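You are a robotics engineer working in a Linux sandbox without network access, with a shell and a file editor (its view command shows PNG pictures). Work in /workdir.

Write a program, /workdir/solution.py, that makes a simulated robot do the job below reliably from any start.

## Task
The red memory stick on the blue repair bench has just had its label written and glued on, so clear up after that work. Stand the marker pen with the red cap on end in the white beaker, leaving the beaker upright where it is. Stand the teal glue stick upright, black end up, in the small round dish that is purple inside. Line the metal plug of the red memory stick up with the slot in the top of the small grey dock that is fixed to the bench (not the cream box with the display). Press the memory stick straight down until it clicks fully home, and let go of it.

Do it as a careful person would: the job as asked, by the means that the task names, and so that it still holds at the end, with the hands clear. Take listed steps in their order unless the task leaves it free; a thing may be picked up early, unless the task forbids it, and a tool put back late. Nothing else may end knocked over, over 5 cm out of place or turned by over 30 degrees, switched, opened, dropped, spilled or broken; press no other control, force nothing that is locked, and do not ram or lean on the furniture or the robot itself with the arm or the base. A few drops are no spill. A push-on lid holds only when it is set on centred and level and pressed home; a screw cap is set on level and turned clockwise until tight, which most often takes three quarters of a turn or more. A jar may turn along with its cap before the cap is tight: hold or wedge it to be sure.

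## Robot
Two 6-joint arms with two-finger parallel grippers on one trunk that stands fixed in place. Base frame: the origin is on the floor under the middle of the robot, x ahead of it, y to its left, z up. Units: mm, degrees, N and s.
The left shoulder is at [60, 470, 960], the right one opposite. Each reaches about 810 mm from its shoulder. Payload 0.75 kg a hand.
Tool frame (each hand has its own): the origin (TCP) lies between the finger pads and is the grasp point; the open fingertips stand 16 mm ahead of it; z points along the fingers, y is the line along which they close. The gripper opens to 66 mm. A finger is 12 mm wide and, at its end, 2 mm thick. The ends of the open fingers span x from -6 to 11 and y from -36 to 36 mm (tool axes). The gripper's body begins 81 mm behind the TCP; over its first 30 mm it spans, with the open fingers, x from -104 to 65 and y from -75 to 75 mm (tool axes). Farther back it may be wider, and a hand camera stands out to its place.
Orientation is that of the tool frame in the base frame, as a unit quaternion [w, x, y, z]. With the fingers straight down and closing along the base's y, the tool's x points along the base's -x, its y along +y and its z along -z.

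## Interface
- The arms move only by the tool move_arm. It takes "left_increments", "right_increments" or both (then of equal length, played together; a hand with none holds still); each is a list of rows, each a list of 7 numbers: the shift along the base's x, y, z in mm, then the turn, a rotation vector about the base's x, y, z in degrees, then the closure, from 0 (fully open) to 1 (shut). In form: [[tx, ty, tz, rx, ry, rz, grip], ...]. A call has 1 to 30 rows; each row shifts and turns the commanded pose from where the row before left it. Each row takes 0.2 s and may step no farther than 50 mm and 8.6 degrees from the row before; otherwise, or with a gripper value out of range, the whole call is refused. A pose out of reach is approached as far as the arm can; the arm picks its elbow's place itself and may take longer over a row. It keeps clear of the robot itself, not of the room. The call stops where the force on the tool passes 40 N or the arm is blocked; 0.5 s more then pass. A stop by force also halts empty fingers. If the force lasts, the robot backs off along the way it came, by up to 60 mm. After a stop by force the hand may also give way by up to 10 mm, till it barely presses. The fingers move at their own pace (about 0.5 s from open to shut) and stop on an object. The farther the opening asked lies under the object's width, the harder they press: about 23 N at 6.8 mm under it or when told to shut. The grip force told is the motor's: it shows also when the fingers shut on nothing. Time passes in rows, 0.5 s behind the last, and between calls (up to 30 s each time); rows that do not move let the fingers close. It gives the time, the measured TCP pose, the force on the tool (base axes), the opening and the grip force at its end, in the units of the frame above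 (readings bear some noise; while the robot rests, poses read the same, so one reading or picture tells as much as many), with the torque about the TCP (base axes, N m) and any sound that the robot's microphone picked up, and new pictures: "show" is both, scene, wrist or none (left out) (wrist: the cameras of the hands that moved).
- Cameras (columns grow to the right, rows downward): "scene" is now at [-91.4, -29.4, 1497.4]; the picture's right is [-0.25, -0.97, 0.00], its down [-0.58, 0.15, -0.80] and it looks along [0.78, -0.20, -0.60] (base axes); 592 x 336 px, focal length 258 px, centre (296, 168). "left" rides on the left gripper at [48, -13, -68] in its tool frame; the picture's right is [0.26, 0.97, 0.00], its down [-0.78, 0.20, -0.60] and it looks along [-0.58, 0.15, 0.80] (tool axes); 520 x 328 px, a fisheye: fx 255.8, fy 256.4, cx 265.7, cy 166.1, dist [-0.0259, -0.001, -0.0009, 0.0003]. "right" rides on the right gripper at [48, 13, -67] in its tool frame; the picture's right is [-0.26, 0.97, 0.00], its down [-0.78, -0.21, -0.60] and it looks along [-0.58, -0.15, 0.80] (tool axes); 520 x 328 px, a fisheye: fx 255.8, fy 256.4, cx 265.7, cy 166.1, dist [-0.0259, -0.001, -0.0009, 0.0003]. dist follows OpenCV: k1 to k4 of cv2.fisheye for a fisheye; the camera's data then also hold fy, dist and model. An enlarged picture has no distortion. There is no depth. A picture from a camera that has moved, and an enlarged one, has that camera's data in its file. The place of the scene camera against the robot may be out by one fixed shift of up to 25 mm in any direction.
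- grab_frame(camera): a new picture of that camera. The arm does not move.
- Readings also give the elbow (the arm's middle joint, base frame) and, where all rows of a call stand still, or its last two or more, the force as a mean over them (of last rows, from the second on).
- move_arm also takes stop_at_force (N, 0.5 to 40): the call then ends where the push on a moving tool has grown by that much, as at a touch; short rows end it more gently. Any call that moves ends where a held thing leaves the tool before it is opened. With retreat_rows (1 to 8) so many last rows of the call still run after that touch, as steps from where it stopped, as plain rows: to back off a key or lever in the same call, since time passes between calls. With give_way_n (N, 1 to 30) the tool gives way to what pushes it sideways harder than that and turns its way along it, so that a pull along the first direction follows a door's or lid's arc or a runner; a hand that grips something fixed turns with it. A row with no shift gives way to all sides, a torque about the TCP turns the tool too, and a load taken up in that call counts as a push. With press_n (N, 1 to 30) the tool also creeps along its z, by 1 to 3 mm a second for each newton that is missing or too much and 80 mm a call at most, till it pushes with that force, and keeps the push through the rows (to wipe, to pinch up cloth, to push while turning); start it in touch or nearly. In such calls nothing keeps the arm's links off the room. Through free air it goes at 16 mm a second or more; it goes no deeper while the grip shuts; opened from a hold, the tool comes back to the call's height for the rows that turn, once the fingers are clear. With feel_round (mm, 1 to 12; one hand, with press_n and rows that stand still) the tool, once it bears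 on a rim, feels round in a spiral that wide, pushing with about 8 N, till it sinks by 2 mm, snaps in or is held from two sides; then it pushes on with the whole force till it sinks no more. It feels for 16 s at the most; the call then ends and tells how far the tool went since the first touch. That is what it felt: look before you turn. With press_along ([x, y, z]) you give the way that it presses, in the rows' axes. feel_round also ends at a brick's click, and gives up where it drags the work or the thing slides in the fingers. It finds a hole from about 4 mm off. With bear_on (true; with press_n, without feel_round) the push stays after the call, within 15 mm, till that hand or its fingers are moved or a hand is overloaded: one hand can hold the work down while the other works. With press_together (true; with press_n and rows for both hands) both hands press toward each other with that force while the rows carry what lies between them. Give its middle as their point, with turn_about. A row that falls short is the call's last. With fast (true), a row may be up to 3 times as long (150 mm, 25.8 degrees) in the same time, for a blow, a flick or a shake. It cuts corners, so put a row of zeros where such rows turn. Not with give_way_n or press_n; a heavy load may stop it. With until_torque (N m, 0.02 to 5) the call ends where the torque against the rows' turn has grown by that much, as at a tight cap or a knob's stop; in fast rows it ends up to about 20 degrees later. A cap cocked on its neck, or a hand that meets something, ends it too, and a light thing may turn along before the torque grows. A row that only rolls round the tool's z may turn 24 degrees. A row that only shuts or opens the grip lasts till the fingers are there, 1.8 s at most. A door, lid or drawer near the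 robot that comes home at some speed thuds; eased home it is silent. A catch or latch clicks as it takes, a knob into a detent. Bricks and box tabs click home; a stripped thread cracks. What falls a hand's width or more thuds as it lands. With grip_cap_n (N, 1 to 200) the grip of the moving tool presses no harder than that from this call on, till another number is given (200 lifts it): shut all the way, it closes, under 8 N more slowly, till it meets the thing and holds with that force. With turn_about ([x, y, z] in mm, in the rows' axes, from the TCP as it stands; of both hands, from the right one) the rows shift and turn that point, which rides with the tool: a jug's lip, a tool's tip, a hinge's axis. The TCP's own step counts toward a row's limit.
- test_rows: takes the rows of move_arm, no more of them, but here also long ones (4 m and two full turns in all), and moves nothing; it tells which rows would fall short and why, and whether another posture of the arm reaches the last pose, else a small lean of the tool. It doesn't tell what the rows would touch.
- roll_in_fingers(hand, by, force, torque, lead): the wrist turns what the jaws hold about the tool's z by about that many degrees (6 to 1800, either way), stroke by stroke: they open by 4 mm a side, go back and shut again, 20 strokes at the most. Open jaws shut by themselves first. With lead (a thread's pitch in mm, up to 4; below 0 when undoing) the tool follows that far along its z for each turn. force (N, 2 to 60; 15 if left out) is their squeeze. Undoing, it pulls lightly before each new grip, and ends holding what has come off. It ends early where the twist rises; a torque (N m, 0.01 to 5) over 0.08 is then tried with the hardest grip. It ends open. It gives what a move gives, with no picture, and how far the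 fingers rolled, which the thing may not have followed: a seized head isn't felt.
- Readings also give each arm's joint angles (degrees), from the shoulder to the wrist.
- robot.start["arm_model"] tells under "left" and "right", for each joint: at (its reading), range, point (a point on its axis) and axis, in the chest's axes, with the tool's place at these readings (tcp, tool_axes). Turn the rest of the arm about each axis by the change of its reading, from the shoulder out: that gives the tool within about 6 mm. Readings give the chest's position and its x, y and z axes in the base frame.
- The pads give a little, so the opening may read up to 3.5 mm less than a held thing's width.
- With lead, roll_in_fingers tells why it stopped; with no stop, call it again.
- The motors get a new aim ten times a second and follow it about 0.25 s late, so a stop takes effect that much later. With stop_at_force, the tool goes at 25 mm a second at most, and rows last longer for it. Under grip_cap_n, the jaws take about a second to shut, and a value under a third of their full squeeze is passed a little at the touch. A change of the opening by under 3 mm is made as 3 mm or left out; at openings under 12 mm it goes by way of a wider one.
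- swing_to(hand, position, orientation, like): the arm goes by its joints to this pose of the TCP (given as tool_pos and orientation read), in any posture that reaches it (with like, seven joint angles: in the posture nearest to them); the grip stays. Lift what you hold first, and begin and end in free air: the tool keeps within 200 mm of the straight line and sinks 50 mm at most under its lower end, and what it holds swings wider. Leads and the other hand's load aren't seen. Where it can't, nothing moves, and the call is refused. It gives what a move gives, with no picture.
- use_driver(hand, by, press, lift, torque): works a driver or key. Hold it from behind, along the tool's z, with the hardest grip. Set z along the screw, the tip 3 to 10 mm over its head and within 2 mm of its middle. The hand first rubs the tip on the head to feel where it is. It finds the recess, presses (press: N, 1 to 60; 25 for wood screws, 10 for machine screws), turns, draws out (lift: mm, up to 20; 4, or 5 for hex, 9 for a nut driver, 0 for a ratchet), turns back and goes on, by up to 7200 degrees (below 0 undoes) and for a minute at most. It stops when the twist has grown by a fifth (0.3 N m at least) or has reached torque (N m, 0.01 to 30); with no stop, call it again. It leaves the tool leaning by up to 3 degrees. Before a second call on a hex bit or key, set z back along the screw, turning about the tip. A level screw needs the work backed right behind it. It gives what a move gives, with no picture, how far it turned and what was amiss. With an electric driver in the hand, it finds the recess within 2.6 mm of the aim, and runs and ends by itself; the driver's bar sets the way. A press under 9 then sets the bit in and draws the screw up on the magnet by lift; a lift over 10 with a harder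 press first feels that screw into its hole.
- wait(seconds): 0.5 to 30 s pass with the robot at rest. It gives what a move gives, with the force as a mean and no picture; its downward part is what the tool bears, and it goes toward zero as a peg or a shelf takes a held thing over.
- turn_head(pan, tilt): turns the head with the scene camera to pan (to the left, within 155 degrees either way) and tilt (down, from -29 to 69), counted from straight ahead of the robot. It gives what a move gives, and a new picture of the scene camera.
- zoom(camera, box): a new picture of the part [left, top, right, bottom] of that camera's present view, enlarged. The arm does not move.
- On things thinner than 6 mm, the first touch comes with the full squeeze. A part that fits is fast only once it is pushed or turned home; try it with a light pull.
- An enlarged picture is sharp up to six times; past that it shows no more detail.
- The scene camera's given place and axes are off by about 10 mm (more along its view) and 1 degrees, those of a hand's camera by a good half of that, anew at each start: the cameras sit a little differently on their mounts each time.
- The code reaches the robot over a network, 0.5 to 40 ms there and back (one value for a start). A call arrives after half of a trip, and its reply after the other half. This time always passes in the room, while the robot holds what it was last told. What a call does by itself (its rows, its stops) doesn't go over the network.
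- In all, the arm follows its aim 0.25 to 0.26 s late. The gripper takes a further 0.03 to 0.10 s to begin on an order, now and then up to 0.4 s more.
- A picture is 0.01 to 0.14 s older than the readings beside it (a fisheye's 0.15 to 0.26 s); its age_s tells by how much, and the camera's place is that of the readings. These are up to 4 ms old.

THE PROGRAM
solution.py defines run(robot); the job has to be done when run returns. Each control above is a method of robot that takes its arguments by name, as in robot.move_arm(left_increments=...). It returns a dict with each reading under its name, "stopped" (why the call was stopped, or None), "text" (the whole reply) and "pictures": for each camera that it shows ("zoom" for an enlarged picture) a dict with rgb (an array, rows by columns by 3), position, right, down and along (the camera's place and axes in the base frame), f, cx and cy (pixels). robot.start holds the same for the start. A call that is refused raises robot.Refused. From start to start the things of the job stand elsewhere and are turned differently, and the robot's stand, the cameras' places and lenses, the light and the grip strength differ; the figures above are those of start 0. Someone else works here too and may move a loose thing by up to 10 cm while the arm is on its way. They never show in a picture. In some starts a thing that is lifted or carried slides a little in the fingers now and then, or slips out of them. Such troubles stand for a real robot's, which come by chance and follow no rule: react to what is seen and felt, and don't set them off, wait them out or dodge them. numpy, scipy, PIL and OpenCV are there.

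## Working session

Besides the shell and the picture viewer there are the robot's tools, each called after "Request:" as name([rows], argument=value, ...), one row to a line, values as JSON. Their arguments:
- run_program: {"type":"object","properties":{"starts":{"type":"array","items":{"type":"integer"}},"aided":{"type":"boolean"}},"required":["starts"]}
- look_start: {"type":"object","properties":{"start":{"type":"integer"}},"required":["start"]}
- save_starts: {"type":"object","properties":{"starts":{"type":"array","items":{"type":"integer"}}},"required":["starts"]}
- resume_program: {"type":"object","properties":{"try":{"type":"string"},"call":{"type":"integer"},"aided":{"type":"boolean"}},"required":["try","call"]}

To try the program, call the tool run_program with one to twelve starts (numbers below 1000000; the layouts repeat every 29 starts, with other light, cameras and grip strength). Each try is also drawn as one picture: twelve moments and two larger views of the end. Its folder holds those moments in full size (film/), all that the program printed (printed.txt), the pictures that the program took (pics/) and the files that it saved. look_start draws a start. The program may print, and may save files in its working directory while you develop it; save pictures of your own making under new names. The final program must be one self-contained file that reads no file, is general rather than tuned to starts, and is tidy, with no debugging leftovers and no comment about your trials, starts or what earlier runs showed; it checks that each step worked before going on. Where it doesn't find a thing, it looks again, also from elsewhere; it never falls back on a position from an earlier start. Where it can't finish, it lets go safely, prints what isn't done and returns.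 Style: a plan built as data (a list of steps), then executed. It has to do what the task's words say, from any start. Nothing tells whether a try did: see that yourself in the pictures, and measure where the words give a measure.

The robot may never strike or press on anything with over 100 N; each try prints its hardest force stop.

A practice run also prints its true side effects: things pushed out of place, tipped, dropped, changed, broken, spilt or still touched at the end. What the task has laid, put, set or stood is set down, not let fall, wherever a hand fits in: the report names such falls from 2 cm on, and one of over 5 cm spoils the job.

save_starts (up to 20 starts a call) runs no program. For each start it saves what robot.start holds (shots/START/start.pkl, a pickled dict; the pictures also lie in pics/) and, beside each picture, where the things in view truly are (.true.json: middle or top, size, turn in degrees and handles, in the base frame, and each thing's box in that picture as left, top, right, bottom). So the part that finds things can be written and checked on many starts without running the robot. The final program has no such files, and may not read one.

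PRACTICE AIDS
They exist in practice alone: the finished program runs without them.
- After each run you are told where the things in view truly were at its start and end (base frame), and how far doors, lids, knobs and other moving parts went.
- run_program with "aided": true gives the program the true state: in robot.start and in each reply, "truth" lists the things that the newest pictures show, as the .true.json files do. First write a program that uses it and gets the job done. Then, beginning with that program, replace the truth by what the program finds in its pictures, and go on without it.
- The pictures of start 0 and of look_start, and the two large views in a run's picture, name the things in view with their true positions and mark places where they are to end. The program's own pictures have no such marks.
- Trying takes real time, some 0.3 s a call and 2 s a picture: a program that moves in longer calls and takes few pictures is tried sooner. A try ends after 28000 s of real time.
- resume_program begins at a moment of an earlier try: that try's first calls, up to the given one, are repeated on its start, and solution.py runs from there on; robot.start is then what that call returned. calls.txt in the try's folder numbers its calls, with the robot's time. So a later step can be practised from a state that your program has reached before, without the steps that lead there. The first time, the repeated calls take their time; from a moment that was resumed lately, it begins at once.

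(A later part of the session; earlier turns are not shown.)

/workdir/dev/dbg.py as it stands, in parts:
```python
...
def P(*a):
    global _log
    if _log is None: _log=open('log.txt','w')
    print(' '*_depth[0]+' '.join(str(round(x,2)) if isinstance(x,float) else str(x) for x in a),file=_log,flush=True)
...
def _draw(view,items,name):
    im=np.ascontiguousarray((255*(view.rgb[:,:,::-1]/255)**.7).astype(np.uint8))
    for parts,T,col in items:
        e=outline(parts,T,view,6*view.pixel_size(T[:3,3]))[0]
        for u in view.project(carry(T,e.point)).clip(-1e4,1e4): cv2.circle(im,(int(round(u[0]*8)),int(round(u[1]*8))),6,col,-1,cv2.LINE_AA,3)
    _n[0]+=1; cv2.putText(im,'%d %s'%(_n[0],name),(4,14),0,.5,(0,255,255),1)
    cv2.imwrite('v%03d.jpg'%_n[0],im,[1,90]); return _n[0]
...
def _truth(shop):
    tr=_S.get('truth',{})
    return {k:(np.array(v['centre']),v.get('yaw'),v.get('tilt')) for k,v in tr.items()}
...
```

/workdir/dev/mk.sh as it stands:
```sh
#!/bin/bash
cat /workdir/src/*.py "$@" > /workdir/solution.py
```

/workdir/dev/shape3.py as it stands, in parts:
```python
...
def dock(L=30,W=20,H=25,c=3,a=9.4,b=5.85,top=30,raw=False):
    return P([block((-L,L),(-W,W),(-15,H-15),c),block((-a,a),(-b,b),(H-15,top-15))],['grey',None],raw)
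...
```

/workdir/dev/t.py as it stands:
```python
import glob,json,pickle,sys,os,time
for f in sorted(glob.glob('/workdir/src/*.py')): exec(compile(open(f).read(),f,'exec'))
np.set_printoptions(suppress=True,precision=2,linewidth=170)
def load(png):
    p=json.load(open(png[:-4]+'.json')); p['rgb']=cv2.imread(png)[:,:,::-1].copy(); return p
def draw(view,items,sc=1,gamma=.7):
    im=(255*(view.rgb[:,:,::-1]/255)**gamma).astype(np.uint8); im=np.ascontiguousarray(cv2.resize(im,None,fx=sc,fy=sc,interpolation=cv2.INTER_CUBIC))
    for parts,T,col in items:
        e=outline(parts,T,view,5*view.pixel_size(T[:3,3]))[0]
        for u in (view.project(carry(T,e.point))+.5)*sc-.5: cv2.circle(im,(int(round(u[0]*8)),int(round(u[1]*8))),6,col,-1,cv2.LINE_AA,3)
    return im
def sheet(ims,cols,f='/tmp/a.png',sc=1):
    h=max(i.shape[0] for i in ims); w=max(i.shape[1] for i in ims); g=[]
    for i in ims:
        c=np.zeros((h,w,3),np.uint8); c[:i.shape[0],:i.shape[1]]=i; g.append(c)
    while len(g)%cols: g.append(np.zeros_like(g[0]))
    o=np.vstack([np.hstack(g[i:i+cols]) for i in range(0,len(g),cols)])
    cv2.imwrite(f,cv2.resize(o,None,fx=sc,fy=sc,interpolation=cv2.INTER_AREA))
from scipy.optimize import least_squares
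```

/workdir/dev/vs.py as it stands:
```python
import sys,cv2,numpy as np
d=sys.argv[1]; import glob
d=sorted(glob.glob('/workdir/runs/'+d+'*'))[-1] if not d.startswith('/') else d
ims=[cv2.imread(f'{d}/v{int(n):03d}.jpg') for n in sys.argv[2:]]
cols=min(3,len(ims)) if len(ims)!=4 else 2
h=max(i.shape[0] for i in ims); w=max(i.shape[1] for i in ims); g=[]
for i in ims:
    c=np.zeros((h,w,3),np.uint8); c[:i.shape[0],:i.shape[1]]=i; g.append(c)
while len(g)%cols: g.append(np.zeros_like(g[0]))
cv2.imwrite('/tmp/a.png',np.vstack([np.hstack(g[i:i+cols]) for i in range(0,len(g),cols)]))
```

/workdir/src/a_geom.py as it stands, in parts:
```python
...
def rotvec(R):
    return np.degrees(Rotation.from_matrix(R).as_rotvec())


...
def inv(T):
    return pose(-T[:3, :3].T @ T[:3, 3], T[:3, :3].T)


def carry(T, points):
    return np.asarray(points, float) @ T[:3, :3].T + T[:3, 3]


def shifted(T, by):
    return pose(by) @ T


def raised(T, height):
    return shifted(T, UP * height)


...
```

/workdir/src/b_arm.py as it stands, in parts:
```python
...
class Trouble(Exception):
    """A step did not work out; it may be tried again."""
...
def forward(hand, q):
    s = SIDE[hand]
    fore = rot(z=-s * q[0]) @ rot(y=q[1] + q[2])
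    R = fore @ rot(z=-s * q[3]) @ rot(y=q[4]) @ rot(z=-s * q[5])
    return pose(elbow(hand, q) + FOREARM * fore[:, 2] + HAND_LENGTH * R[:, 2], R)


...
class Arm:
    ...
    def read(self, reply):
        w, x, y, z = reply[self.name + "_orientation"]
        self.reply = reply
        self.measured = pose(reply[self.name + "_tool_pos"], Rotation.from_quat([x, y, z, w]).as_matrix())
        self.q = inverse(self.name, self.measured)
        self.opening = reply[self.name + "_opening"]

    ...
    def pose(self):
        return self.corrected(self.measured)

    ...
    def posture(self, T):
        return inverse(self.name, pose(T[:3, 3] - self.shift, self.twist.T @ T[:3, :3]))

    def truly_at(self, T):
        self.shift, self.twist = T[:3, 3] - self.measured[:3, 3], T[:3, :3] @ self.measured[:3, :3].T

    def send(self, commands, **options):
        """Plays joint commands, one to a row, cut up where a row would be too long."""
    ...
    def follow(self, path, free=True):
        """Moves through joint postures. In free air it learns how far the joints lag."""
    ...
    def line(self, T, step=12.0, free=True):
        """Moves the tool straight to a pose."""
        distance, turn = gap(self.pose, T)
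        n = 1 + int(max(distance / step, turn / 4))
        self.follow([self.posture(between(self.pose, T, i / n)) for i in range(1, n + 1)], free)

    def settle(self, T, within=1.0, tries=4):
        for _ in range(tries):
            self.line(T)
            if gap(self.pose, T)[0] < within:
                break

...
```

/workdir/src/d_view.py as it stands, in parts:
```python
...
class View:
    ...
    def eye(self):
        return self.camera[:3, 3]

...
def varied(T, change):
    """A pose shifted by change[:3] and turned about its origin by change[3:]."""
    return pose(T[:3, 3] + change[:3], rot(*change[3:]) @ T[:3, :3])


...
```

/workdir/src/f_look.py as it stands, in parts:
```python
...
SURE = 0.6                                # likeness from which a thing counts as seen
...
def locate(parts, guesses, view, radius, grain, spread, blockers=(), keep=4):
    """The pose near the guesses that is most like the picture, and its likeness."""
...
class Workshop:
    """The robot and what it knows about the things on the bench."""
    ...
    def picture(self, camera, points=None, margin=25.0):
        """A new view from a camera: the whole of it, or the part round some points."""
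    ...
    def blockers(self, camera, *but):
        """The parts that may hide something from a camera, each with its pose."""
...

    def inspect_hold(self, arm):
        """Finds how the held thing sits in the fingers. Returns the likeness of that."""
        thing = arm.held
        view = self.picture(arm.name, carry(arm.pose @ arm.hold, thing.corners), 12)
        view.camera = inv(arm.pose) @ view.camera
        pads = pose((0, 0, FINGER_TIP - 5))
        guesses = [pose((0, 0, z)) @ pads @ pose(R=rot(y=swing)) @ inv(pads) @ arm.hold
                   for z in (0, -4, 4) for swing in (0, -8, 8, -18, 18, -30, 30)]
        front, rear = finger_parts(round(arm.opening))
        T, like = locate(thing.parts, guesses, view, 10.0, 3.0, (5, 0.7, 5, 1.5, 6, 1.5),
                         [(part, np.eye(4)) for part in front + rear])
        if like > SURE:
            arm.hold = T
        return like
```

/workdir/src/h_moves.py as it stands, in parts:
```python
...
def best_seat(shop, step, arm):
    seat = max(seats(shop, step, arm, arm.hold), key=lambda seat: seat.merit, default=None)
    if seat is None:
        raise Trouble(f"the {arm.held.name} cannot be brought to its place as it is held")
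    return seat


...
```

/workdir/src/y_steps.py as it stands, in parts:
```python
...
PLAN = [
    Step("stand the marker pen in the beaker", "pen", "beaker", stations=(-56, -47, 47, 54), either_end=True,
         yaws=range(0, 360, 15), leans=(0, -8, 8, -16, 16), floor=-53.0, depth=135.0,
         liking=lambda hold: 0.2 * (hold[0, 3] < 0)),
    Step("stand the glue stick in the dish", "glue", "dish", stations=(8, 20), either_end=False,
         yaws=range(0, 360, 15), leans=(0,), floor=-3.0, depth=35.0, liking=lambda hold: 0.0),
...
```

View /tmp/a.png

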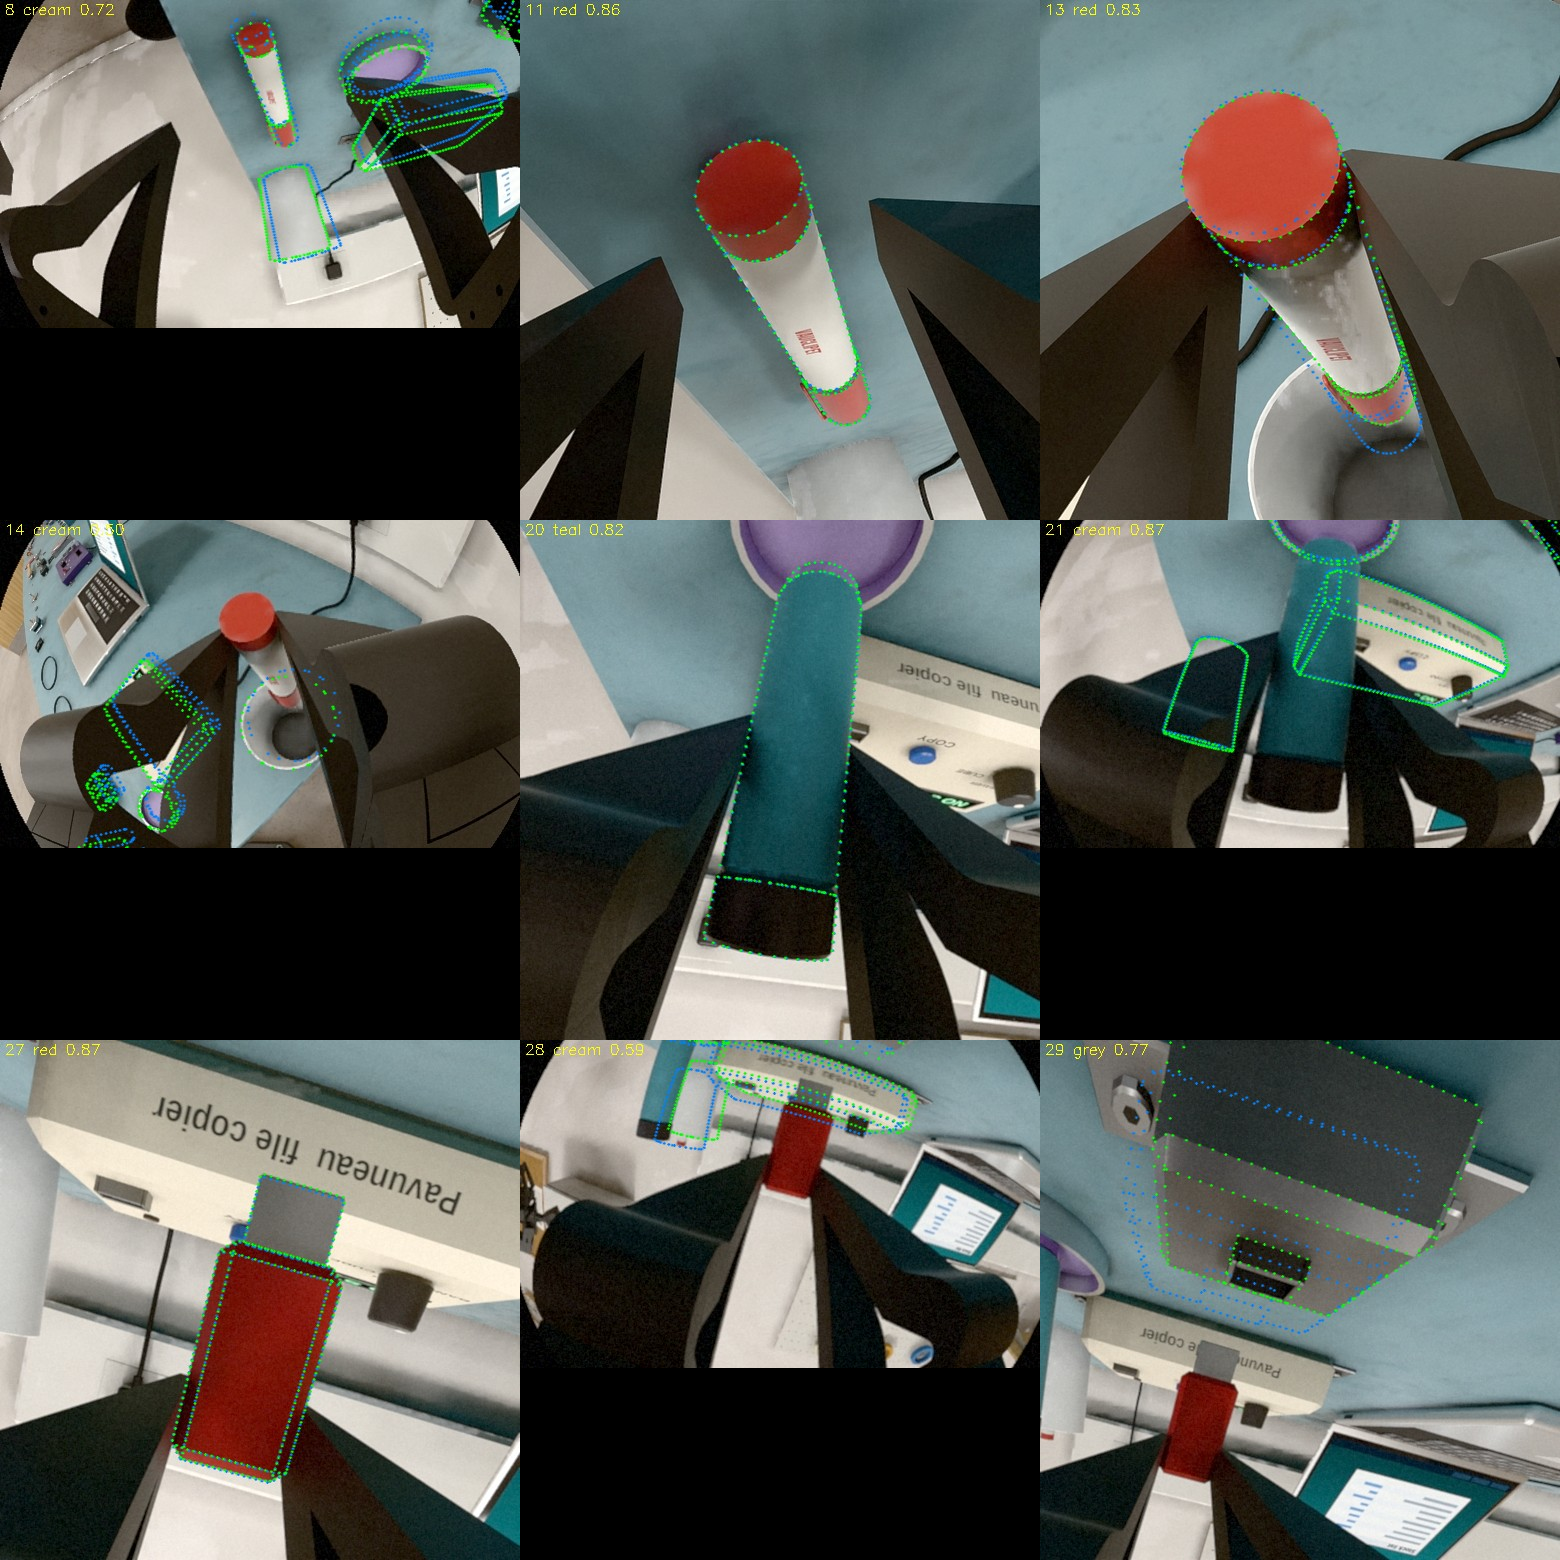

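View /workdir/runs/014_start0/film.png

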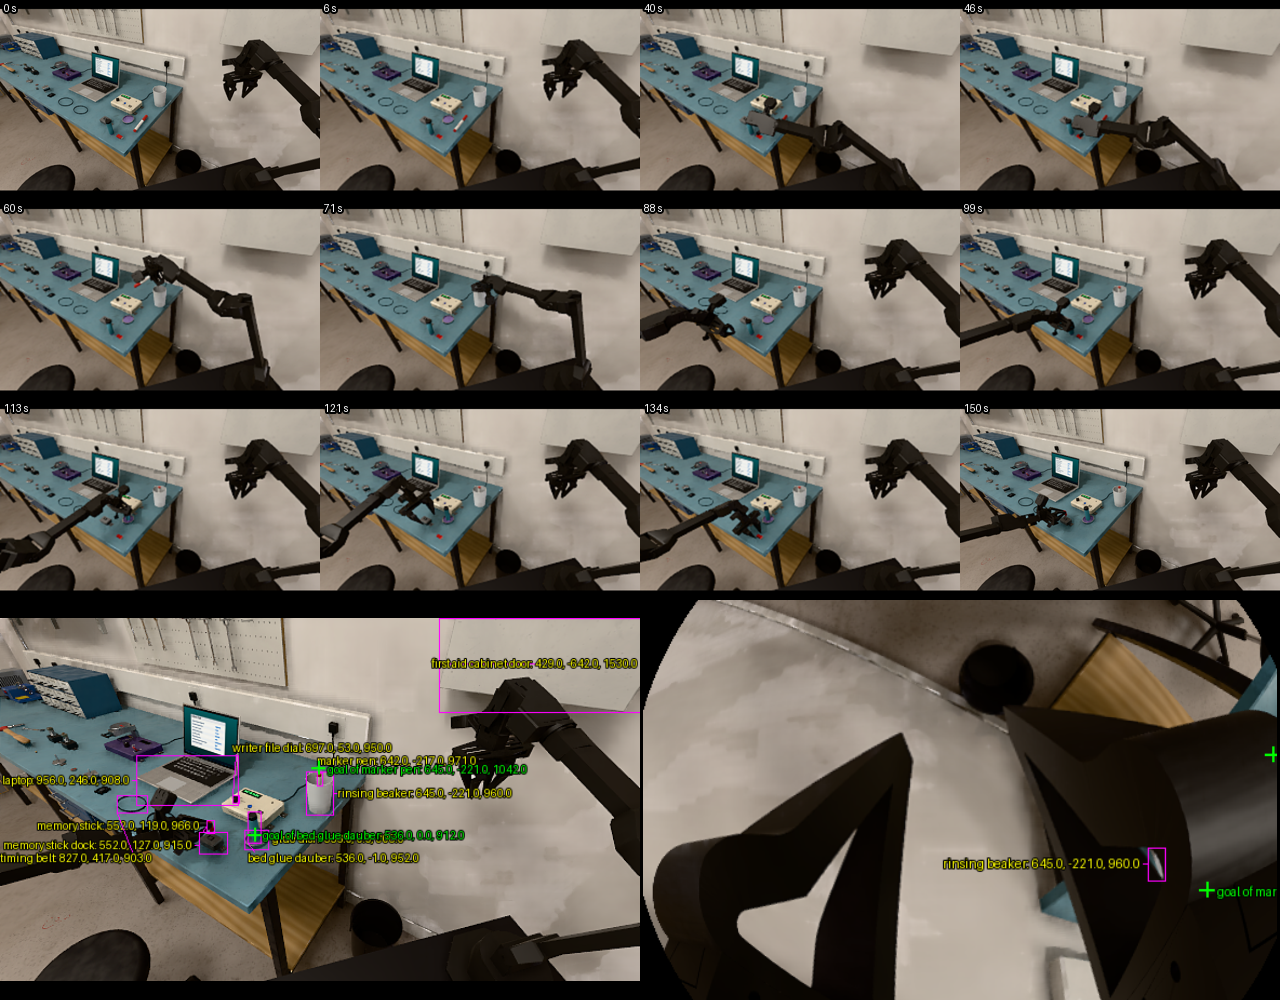

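```bash
cd /workdir && sed -n 76,83p runs/014_start0/calls.txt; cat >> dev/dbg.py <<'E'
def _dump(shop,name):
    key={id(t):k for k,t in shop.things.items()}
    pickle.dump(dict(arms={n:{k:(key.get(id(v)) if k=='held' else v) for k,v in a.__dict__.items() if k not in('robot','reply')} for n,a in shop.arms.items()},
        things={k:(t.pose,key.get(id(t.inside))) for k,t in shop.things.items()},shop={k:v for k,v in shop.__dict__.items() if k in('head_fix','head_given')}),open(name,'wb'))
def _restore(robot,start,path):
    now=robot.start; robot.start=pickle.load(open('/workdir/shots/%d/start.pkl'%start,'rb')) if os.path.exists('/workdir/shots/%d/start.pkl'%start) else pickle.load(open(os.path.dirname(path)+'/start.pkl','rb'))
    shop=Workshop(robot); s=pickle.load(open(path,'rb'))
    for n,d in s['arms'].items():
        a=shop.arms[n]; a.__dict__.update(d); a.held=shop.things.get(a.held)
        if n+'_tool_pos' in now: a.read(now)
    for k,(T,i) in s['things'].items(): shop.things[k].pose=T; shop.things[k].inside=shop.things.get(i)
    shop.__dict__.update(s['shop']); return shop
E
python - <<'E'
import pickle
s=pickle.load(open('/workdir/runs/014_start0/state.pkl','rb'))
a={k:s[k] for k in('shift','twist','mount','camera','hold','command','lag')}; a['held']='stick'; a['grip']=1.0
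pickle.dump(dict(arms={'left':a},things={k:(T,{'pen':'beaker','glue':'dish'}.get(k)) for k,T in s['poses'].items()},shop=dict(head_fix=s['head'])),open('/workdir/runs/014_start0/st81.pkl','wb'))
E
cat > src/i_plug.py <<'E'
def sight_plug(shop, arm, dock):
    """Corrects the arm's pose and its hold from one close view of the stick and the dock."""
    stick = arm.held
    view = shop.picture(arm.name, np.vstack([carry(arm.pose @ arm.hold, stick.corners), carry(dock.pose, dock.corners)]), 3)
    guesses = [varied(dock.pose, np.array([0, 0, z, 0, 0, 0])) for z in (0, -4, 4, -8, 8)]
    T, like = locate(dock.parts, guesses, view, 10.0, 2.5, (10, 10, 10, 3, 3, 3), shop.blockers(arm.name, dock))
    if like < SURE:
        raise Trouble("the hand camera does not show the dock clearly")
    shop.inspect_hold(arm, view)
    arm.truly_at(dock.pose @ inv(T) @ arm.pose)


E
python - <<'E'
p='/workdir/src/f_look.py'; s=open(p).read()
s=s.replace('''def inspect_hold(self, arm):''','''def inspect_hold(self, arm, view=None):''').replace('''        view = self.picture(arm.name, carry(arm.pose @ arm.hold, thing.corners), 12)
''','''        view = view or self.picture(arm.name, carry(arm.pose @ arm.hold, thing.corners), 12)
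''')
open(p,'w').write(s)
E
cat > dev/e10.py <<'E'
def run(robot):
    shop=_restore(robot,0,'/workdir/runs/014_start0/st81.pkl'); arm=shop.arms['left']; dock=shop.things['dock']
    seat=best_seat(shop,PLAN[2],arm); rec=[]
    def show():
        rel=inv(dock.pose@seat.final)@arm.pose@arm.hold
        P('REL tip',carry(rel,[0,0,-20.5])+[0,0,20.5],rotvec(rel[:3,:3]),'true',_truth(shop).get('stick'),'F',np.array(arm.reply['left_force']),'dq',np.round(arm.command-arm.q,2).tolist())
        rec.append((arm.command,arm.q,arm.reply['left_force'],arm.reply['left_torque']))
    for h in (18,13,13):
        sight_plug(shop,arm,dock); show()
        arm.settle(raised(dock.pose@seat.final,h)@inv(arm.hold),0.5,4)
    sight_plug(shop,arm,dock); show()
    shop.picture('scene',carry(dock.pose,dock.corners),30)
    arm.line(raised(dock.pose@seat.final,13)@inv(arm.hold)); _dump(shop,'st%d.pkl'%_S['calls'])
    for h in (10,7,4,1,-2,-5,-9,-13,-18,-24,-30,-36):
        q=arm.posture(raised(dock.pose@seat.final,h)@inv(arm.hold))
        if h==10: arm.follow([q],False)
        else: arm.send([arm.command+q-last]*2,show='wrist')
        last=q; show(); P(arm.reply['text'][-300:].replace('\n',' | ') if 'click' in arm.reply['text'] else '')
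        if h in(1,-9,-24,-36): _draw(shop.picture('left',np.vstack([carry(arm.pose@arm.hold,arm.held.corners),carry(dock.pose,dock.corners)]),3),[],'h%d'%h)
    pickle.dump(rec,open('rec.pkl','wb'))
E
dev/mk.sh dev/e10.py dev/dbg.py
```

```text
76 144.4 s move_arm
77 146.5 s move_arm
78 146.6 s zoom
79 146.9 s grab_frame
80 148.5 s move_arm
81 149.7 s move_arm
82 149.7 s zoom
83 150.1 s zoom
```

Request:
resume_program(try="014_start0", call=81, aided=true)

```text
start 0: the program ran to its end; ended at 179 s after 34 calls; force stops 0; side effects: blank stick is still touched; picture: runs/015_start0/film.png
truly, at the start (base frame, mm): marker pen middle [486.0, -71.0, 909.0], turned -39.0 degrees; rinsing beaker middle [645.0, -221.0, 960.0], turned 78.0 degrees; bed glue dauber middle [455.0, 93.0, 949.0], turned -10.0 degrees; glue dish middle [536.0, 0.0, 906.0], turned 169.0 degrees; memory stick dock middle [552.0, 127.0, 915.0], turned -135.0 degrees; first aid cabinet door middle [429.0, -642.0, 1530.0], turned to 0.0 degrees (shut 0.0, open 105.0)
truly, at the end (base frame, mm): marker pen middle [642.0, -217.0, 971.0], turned 3.0 degrees; rinsing beaker middle [645.0, -221.0, 960.0], turned 78.0 degrees; bed glue dauber middle [536.0, -1.0, 952.0], turned -11.0 degrees; glue dish middle [536.0, 0.0, 906.0], turned 169.0 degrees; memory stick dock middle [552.0, 127.0, 915.0], turned -135.0 degrees; memory stick middle [555.0, 124.0, 945.0], turned 40.0 degrees; writer copy button middle [653.0, 9.0, 944.0], slid to -0.0 (shut 0.0, open 3.0); writer file dial middle [697.0, 53.0, 950.0], turned to 0.0 degrees (shut 0.0, open 120.0); timing belt middle [707.0, 297.0, 903.0], turned -133.0 degrees; laptop power button middle [894.0,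 74.0, 909.0], slid to -0.0 (shut 0.0, open 2.0); timing belt middle [827.0, 417.0, 903.0], turned -135.0 degrees; first aid cabinet door middle [429.0, -642.0, 1530.0], turned to 0.0 degrees (shut 0.0, open 105.0); laptop middle [956.0, 246.0, 908.0], turned -135.0 degrees
truly, parts that move: first aid cabinet door turns from 0 (shut) to 105 (open) degrees: 0 at the start, 0 to 0 on the way, 0 at the end; writer copy button slides from 0 (shut) to 3 (open) mm: -0 at the start, -0 to -0 on the way, -0 at the end; writer file dial turns from 0 (shut) to 120 (open) degrees: 0 at the start, 0 to 0 on the way, 0 at the end; laptop power button slides from 0 (shut) to 2 (open) mm: -0 at the start, -0 to -0 on the way, -0 at the end
```

```bash
cd /workdir; cat runs/015*/log.txt | cut -c1-260
```

```text
best_seat stick left #0
 -> m1.19 tool z [0.57, -0.74, -0.36] x [-0.23, 0.27, -0.93]
 locate v001 grey 2 like 0.71 d [-0.1  7.8 -5.9] [-2.6 -1.9 -2.3]
inspect_hold left #1
  locate v002 red 2 like 0.87 d [ 0.1 -0.1  0.1] [0.6 0.2 0.3]
 hold: tool at [ 1.2 14.7 18.8] z [-0.1, -0.93, -0.35] op 17.5 est [547.7 133.6 961. ] true (array([552., 119., 966.]), 47.0, 2)
REL tip [-5.7 -7.5 25. ] [ 3.2 -0.4  1.5] true (array([552., 119., 966.]), 47.0, 2) F [ 4.8 -1.6  2.1] dq [0.16, -0.18, -0.59, -2.27, -0.76, 2.39]
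 line err [-1.4 -1.3  2.4] [0.1 0.1 0. ] op 17.3 F [-1.2 -1.6  4.4] jr 16
 line err [-0.6  0.2 -1.4] [-0.1  0.4  0. ] op 17.3 F [-2.6 -0.2  3.8] jr 17
 line err [-0.3  0.1 -0.8] [ 0.2  0.2 -0.1] op 17.3 F [-0.4  2.2 -6.8] jr 17
 line err [-0.3 -1.1  2.1] [-0.4 -0.6 -0.4] op 17.3 F [-2.3  0.1 -6.6] jr 18
 locate v003 grey 2 like 0.82 d [-1.4 -0.5 -0.6] [ 1.3  1.8 -0.3]
inspect_hold left #6
  locate v004 red 2 like 0.86 d [ 0.  -0.1 -0. ] [0.2 0.  0. ]
 hold: tool at [ 1.2 14.6 18.8] z [-0.1, -0.93, -0.35] op 17.3 est [547.6 132.5 961.8] true (array([551., 128., 962.]), 45.0, 2)
REL tip [ 0.1 -0.5 20.9] [-2.9 -0.4 -0.2] true (array([551., 128., 962.]), 45.0, 2) F [-2.3  0.1 -6.6] dq [-0.12, -1.59, -1.18, -1.66, -0.37, 1.7]
 line err [ 0.4  2.4 -2. ] [0.2 0.1 0.1] op 17.3 F [-11.5   8.8   1.1] jr 15
 line err [0.8 0.3 0.2] [0.1 0.2 0.1] op 17.3 F [ 0.6  1.3 -6.8] jr 15
 line err [-0.3 -1.1  0.4] [-0.2 -0.1  0.3] op 17.3 F [13.3 -4.5 -4.1] jr 15
 line err [-0.5  0.  -0.1] [-0.1 -0.2 -0.3] op 17.3 F [-12.3   4.5   2.2] jr 15
 locate v005 grey 2 like 0.8 d [0.7 0.3 0.2] [ 0.  -0.3  0.1]
inspect_hold left #11
  locate v006 red 2 like 0.88 d [-0.2  0.2  0.1] [-0.4 -1.3  0. ]
 hold: tool at [ 1.1 14.4 19. ] z [-0.1, -0.92, -0.37] op 17.3 est [547.8 133.8 954.6] true (array([550., 127., 954.]), 45.0, 0)
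REL tip [-0.8 -0.2 12.9] [-1.2  0.1 -0.1] true (array([550., 127., 954.]), 45.0, 0) F [-12.3   4.5   2.2] dq [-0.15, 0.11, -1.39, -2.26, -0.46, 2.35]
 line err [ 0.4 -0.5 -0.1] [ 0.1  0.1 -0.2] op 17.3 F [-2.   2.4 -6.3] jr 14
 line err [ 1.5  1.2 -0.8] [ 0.1 -0.2  0.4] op 17.3 F [12.3 -5.  -6.5] jr 14
 line err [-0.6  0.2 -1.9] [0.2 0.3 0.2] op 17.3 F [ 3.3 -0.5 -7.8] jr 14
 line err [-0.6 -0.9  0.7] [-0.3  0.  -0.4] op 17.3 F [-1.6  0.3 -6.5] jr 15
 locate v007 grey 2 like 0.85 d [ 0.4 -0.2  0.5] [ 0.  -0.1 -0. ]
inspect_hold left #16
  locate v008 red 2 like 0.93 d [-0.1 -0.2  0.1] [-0.  -0.7  0.1]
 hold: tool at [ 1.3 14.3 19.1] z [-0.1, -0.92, -0.38] op 17.3 est [547.2 132.6 955.3] true (array([550., 127., 955.]), 44.0, 1)
REL tip [-1.6 -0.4 13.3] [-0.9  0.3 -0.3] true (array([550., 127., 955.]), 44.0, 1) F [-1.6  0.3 -6.5] dq [-0.1, -1.92, -1.2, -1.77, -0.44, 1.86]
 line err [ 0.1  1.1 -1.1] [ 0.1 -0.3 -0.1] op 17.3 F [ 2.   0.7 -7.9] jr 14
REL tip [ 0.9  0.3 11.6] [0.2 0.1 0.5] true (array([551., 128., 953.]), 45.0, 2) F [-6.6  4.8  1.4] dq [0.16, 0.09, -1.38, -2.12, -0.4, 2.34]

REL tip [ 0.9 -0.8 10.7] [-0.   0.2  0.7] true (array([552., 128., 952.]), 45.0, 2) F [-6.9  4.5  4.1] dq [0.04, 0.18, -1.21, -2.51, -0.17, 2.45]

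REL tip [ 1.2 -1.3  8.6] [0.  0.1 0.7] true (array([553., 128., 950.]), 45.0, 2) F [-5.5  3.8  4.3] dq [0.01, 0.22, -1.04, -2.18, 0.03, 2.11]

REL tip [ 0.4 -1.7  5.9] [ 0.1 -0.1  0.4] true (array([552., 126., 947.]), 43.0, 4) F [-7.   2.1  3.3] dq [-0.03, 0.2, -0.85, -1.32, 0.02, 1.51]

REL tip [ 0.5 -2.4  5.8] [-0.3  0.1  0.5] true (array([553., 126., 947.]), 43.0, 3) F [-4.   2.4  6.5] dq [0.0, 0.37, -0.75, -1.49, -0.11, 1.4]

REL tip [ 0.3 -3.2  5.7] [-0.5  0.1  0.5] true (array([553., 126., 947.]), 43.0, 4) F [-3.8  2.5  8.8] dq [-0.0, 0.56, -0.61, -1.35, -0.14, 1.2]

REL tip [ 0.  -4.6  5. ] [-1.1  0.2  0.4] true (array([554., 126., 947.]), 42.0, 6) F [-3.7  2.2  9. ] dq [-0.0, 0.68, -0.46, -1.8, -0.4, 1.51]

REL tip [ 0.1 -5.6  4.7] [-1.5  0.1  0.5] true (array([554., 125., 947.]), 41.0, 7) F [-4.   3.  11.1] dq [-0.06, 0.95, -0.37, -2.16, -0.34, 1.78]

REL tip [ 0.1 -7.   4.2] [-2.1  0.1  0.4] true (array([554., 125., 947.]), 41.0, 9) F [-2.   1.1 12.5] dq [-0.02, 1.19, -0.2, -2.3, -0.63, 1.88]

REL tip [-0.  -7.9  3.6] [-2.5  0.1  0.4] true (array([554., 125., 946.]), 40.0, 10) F [-1.8  1.  16. ] dq [-0.05, 1.67, -0.09, -2.12, -0.57, 1.53]

REL tip [-0.5 -9.4  2.3] [-3.2 -0.   0.1] true (array([554., 124., 945.]), 40.0, 13) F [-5.   0.4 14.8] dq [-0.02, 1.94, 0.0, -2.26, -1.0, 1.88]

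REL tip [ -0.7 -10.7   1.8] [-3.8  0.   0.1] true (array([555., 124., 945.]), 40.0, 14) F [-2.4  1.  19.7] dq [-0.01, 2.35, 0.19, -1.99, -1.11, 1.43]

END calls 34 cpu 3.7
```

```bash
cd /workdir && ls runs/015_start0 runs/015_start0/pics | tr '\n' ' '; python dev/vs.py 015_start0 7 8 9 10 11 12
```

```text
runs/015_start0: calls.txt film film.png log.txt pics printed.txt rec.pkl solution.py st18.pkl v001.jpg v002.jpg v003.jpg v004.jpg v005.jpg v006.jpg v007.jpg v008.jpg v009.jpg v010.jpg v011.jpg v012.jpg  runs/015_start0/pics: 101_zoom.json 101_zoom.png 107_zoom.json 107_zoom.png 113_zoom.json 113_zoom.png 118_zoom.json 118_zoom.png 119_zoom.json 119_zoom.png 122_left.json 122_left.png 124_left.json 124_left.png 125_left.json 125_left.png 126_zoom.json 126_zoom.png 127_left.json 127_left.png 128_left.json 128_left.png 129_left.json 129_left.png 130_zoom.json 130_zoom.png 131_left.json 131_left.png 132_left.json 132_left.png 133_left.json 133_left.png 134_zoom.json 134_zoom.png 135_left.json 135_left.png 136_left.json 136_left.png 138_zoom.json 138_zoom.png 
```

View /tmp/a.png

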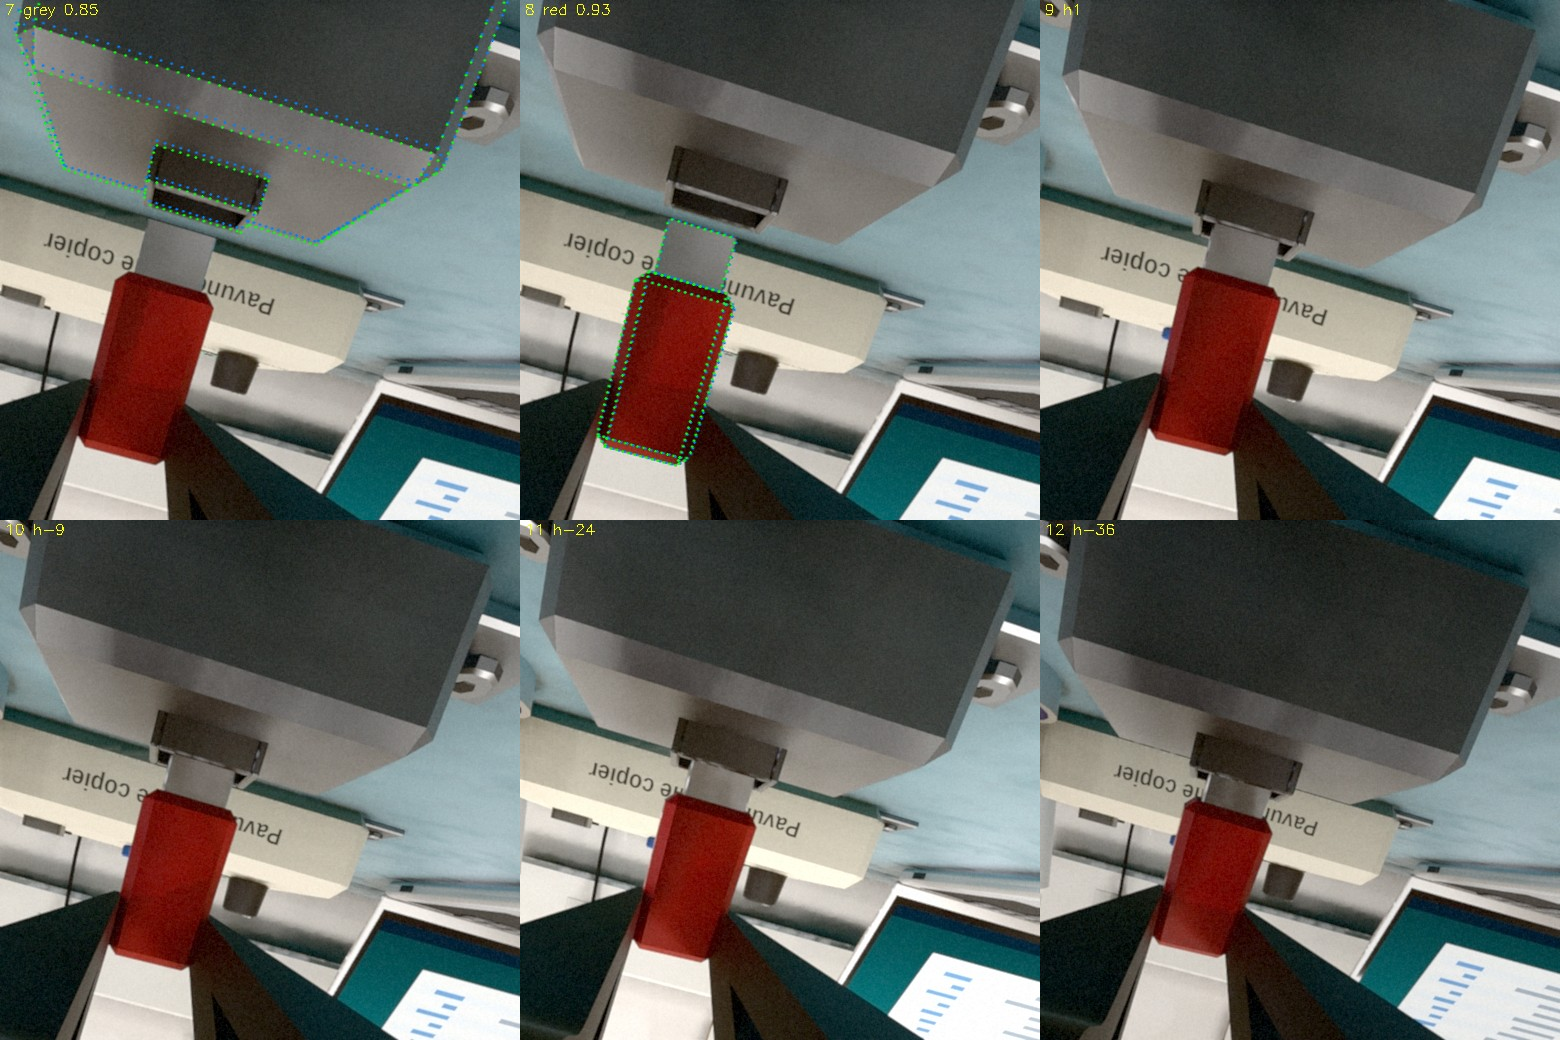

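```bash
cd /workdir && cat > dev/stiff.py <<'E'
exec(open('/workdir/dev/t.py').read())
rec=pickle.load(open('runs/015_start0/rec.pkl','rb'))
def jac(h,q):
    T=forward(h,q); J=[]
    for e in np.eye(6):
        B=forward(h,q+1e-3*e); J.append(np.r_[(B[:3,3]-T[:3,3])/1000,np.radians(rotvec(B[:3,:3]@T[:3,:3].T))]/np.radians(1e-3))
    return np.array(J).T
D=[];Tq=[]
for c,q,F,M in rec:
    tau=-jac('left',q).T@np.r_[F,M]; D.append(c-q); Tq.append(tau); print(c-q,tau)
D=np.array(D);Tq=np.array(Tq)
for j in range(6):
    a=np.polyfit(D[:,j],Tq[:,j],1); print(j,a,np.std(np.polyval(a,D[:,j])-Tq[:,j]))
print(rec[-1][1]); print(jac('left',rec[-1][1]))
E
python dev/stiff.py; grep -n "joint" start0/*.txt 2>/dev/null | head
```

```text
[ 0.16 -0.18 -0.59 -2.27 -0.76  2.39] [ 0.56  1.23  2.21 -0.22 -0.33  0.06]
[-0.12 -1.59 -1.18 -1.66 -0.37  1.7 ] [-0.6  -3.8  -3.3   0.53  0.86  0.02]
[-0.15  0.11 -1.39 -2.26 -0.46  2.35] [-1.55  1.22 -2.51  0.41 -0.3  -0.06]
[-0.1  -1.92 -1.2  -1.77 -0.44  1.86] [-0.32 -3.76 -3.13  0.45  0.66 -0.02]
[ 0.16  0.09 -1.38 -2.12 -0.4   2.34] [-0.04  1.03 -1.3   0.22 -0.34  0.03]
[ 0.04  0.18 -1.21 -2.51 -0.17  2.45] [-0.19  2.48 -0.31  0.12 -0.52  0.05]
[ 0.01  0.22 -1.04 -2.18  0.03  2.11] [ 0.12  2.46  0.04  0.05 -0.24  0.05]
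[-0.03  0.2  -0.85 -1.32  0.02  1.51] [-0.95  1.75 -0.64  0.1  -0.25 -0.04]
[ 0.    0.37 -0.75 -1.49 -0.11  1.4 ] [ 0.08  3.47  1.2  -0.1  -0.27  0.03]
[-0.    0.56 -0.61 -1.35 -0.14  1.2 ] [ 0.22  4.79  2.17 -0.28 -0.49 -0.  ]
[-0.    0.68 -0.46 -1.8  -0.4   1.51] [ 0.04  4.91  2.31 -0.29 -0.65 -0.01]
[-0.06  0.95 -0.37 -2.16 -0.34  1.78] [ 0.35  6.14  3.02 -0.39 -0.82 -0.  ]
[-0.02  1.19 -0.2  -2.3  -0.63  1.88] [ 0.09  6.99  4.29 -0.61 -1.18 -0.04]
[-0.05  1.67 -0.09 -2.12 -0.57  1.53] [ 0.14  9.02  5.77 -0.82 -1.63 -0.04]
[-0.02  1.94  0.   -2.26 -1.    1.88] [-1.11  8.65  4.94 -0.66 -2.   -0.01]
[-0.01  2.35  0.19 -1.99 -1.11  1.43] [-0.07 11.29  7.21 -0.95 -2.34  0.04]
0 [ 3.84 -0.15] 0.4606874481110715
1 [3.72 2.03] 0.744469793825991
2 [5.97 5.53] 0.9028348831397986
3 [0.25 0.33] 0.43242209494009204
4 [1.64 0.09] 0.6282442496751446
5 [ 0.02 -0.04] 0.03623343289064758
[  27.74   23.48  104.05  126.27   26.51 -138.24]
[[-0.34  0.   -0.22  0.06 -0.07  0.  ]
 [-0.49 -0.    0.12  0.03 -0.12  0.  ]
 [ 0.   -0.59 -0.41  0.06  0.14  0.  ]
 [ 0.    0.47  0.47 -0.7  -0.71 -0.6 ]
 [ 0.    0.89  0.89  0.37 -0.3   0.72]
 [-1.   -0.   -0.    0.61 -0.64  0.34]]
```

```bash
cd /workdir && cat > dev/e10.py <<'E'
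def jac(h,q):
    T=forward(h,q); J=[]
    for e in np.eye(6):
        B=forward(h,q+1e-3*e); J.append(np.r_[(B[:3,3]-T[:3,3])/1000,np.radians(rotvec(B[:3,:3]@T[:3,:3].T))]/np.radians(1e-3))
    return np.array(J).T
def run(robot):
    shop=_restore(robot,0,'/workdir/runs/014_start0/st81.pkl'); arm=shop.arms['left']; dock=shop.things['dock']
    seat=best_seat(shop,PLAN[2],arm); rec=[]
    def show():
        rel=inv(dock.pose@seat.final)@arm.pose@arm.hold
        P('REL tip',carry(rel,[0,0,-20.5])+[0,0,20.5],'top',carry(rel,[0,0,12])-[0,0,12],rotvec(rel[:3,:3]),'true',_truth(shop).get('stick'),'F',np.array(arm.reply['left_force']),'dq',np.round(arm.command-arm.q,2).tolist(),arm.reply['left_joint angles'][2])
        rec.append((arm.command,arm.q,arm.reply['left_force'],arm.reply['left_torque']))
    for h in (18,13):
        sight_plug(shop,arm,dock); show()
        arm.settle(raised(dock.pose@seat.final,h)@inv(arm.hold),0.7,2)
    sight_plug(shop,arm,dock); show()
    arm.line(raised(dock.pose@seat.final,5)@inv(arm.hold),2,False); show()
    K=np.array([4,4,5,1.5,1.5,1.5]); fix=np.zeros(3); base=arm.command-arm.q
    for F in (3,6,9,12,15,18,21,24,27,30,33,36):
        rel=inv(dock.pose@seat.final)@arm.pose@arm.hold
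        top=carry(rel,[0,0,12]); fix-=0.7*(dock.pose@seat.final)[:3,:3]@(top*[1,1,0])
        q=arm.posture(shifted(raised(dock.pose@seat.final,top[2]-12),fix)@inv(arm.hold))
        arm.send([q+base+jac('left',q).T@[0,0,-F,0,0,0]/K]*3)
        show(); P('F',F,'fix',fix,arm.reply['text'][-300:].replace('\n',' | ') if 'click' in arm.reply['text'] else '')
        if F%9==0: _draw(shop.picture('left',np.vstack([carry(arm.pose@arm.hold,arm.held.corners),carry(dock.pose,dock.corners)]),3),[],'F%d'%F)
        if 'click' in arm.reply['text']: break
    P(arm.reply['text'])
    pickle.dump(rec,open('rec.pkl','wb'))
E
dev/mk.sh dev/e10.py dev/dbg.py
```

```text
(no output)
```

Request:
resume_program(try="014_start0", call=81, aided=true)

```text
start 0: the program ran to its end; ended at 172 s after 24 calls; force stops 0; side effects: blank stick is still touched; picture: runs/016_start0/film.png
truly, at the start (base frame, mm): marker pen middle [486.0, -71.0, 909.0], turned -39.0 degrees; rinsing beaker middle [645.0, -221.0, 960.0], turned 78.0 degrees; bed glue dauber middle [455.0, 93.0, 949.0], turned -10.0 degrees; glue dish middle [536.0, 0.0, 906.0], turned 169.0 degrees; memory stick dock middle [552.0, 127.0, 915.0], turned -135.0 degrees; first aid cabinet door middle [429.0, -642.0, 1530.0], turned to 0.0 degrees (shut 0.0, open 105.0)
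truly, at the end (base frame, mm): marker pen middle [642.0, -217.0, 971.0], turned 3.0 degrees; rinsing beaker middle [645.0, -221.0, 960.0], turned 78.0 degrees; bed glue dauber middle [536.0, -1.0, 952.0], turned -11.0 degrees; glue dish middle [536.0, 0.0, 906.0], turned 169.0 degrees; memory stick dock middle [552.0, 127.0, 915.0], turned -135.0 degrees; memory stick middle [552.0, 127.0, 946.0], turned 43.0 degrees; writer file dial middle [697.0, 53.0, 950.0], turned to 0.0 degrees (shut 0.0, open 120.0); timing belt middle [707.0, 297.0, 903.0], turned -133.0 degrees; laptop power button middle [894.0, 74.0, 909.0], slid to -0.0 (shut 0.0, open 2.0); timing belt middle [827.0, 417.0, 903.0], turned -135.0 degrees; first aid cabinet door middle [429.0, -642.0, 1530.0], turned to 0.0 degrees (shut 0.0, open 105.0); laptop middle [956.0, 246.0, 908.0], turned -135.0 degrees
truly, parts that move: first aid cabinet door turns from 0 (shut) to 105 (open) degrees: 0 at the start, 0 to 0 on the way, 0 at the end; writer file dial turns from 0 (shut) to 120 (open) degrees: 0 at the start, 0 to 0 on the way, 0 at the end; writer copy button slides from 0 (shut) to 3 (open) mm: -0 at the start, -0 to -0 on the way, -0 at the end; laptop power button slides from 0 (shut) to 2 (open) mm: -0 at the start, -0 to -0 on the way, -0 at the end
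```

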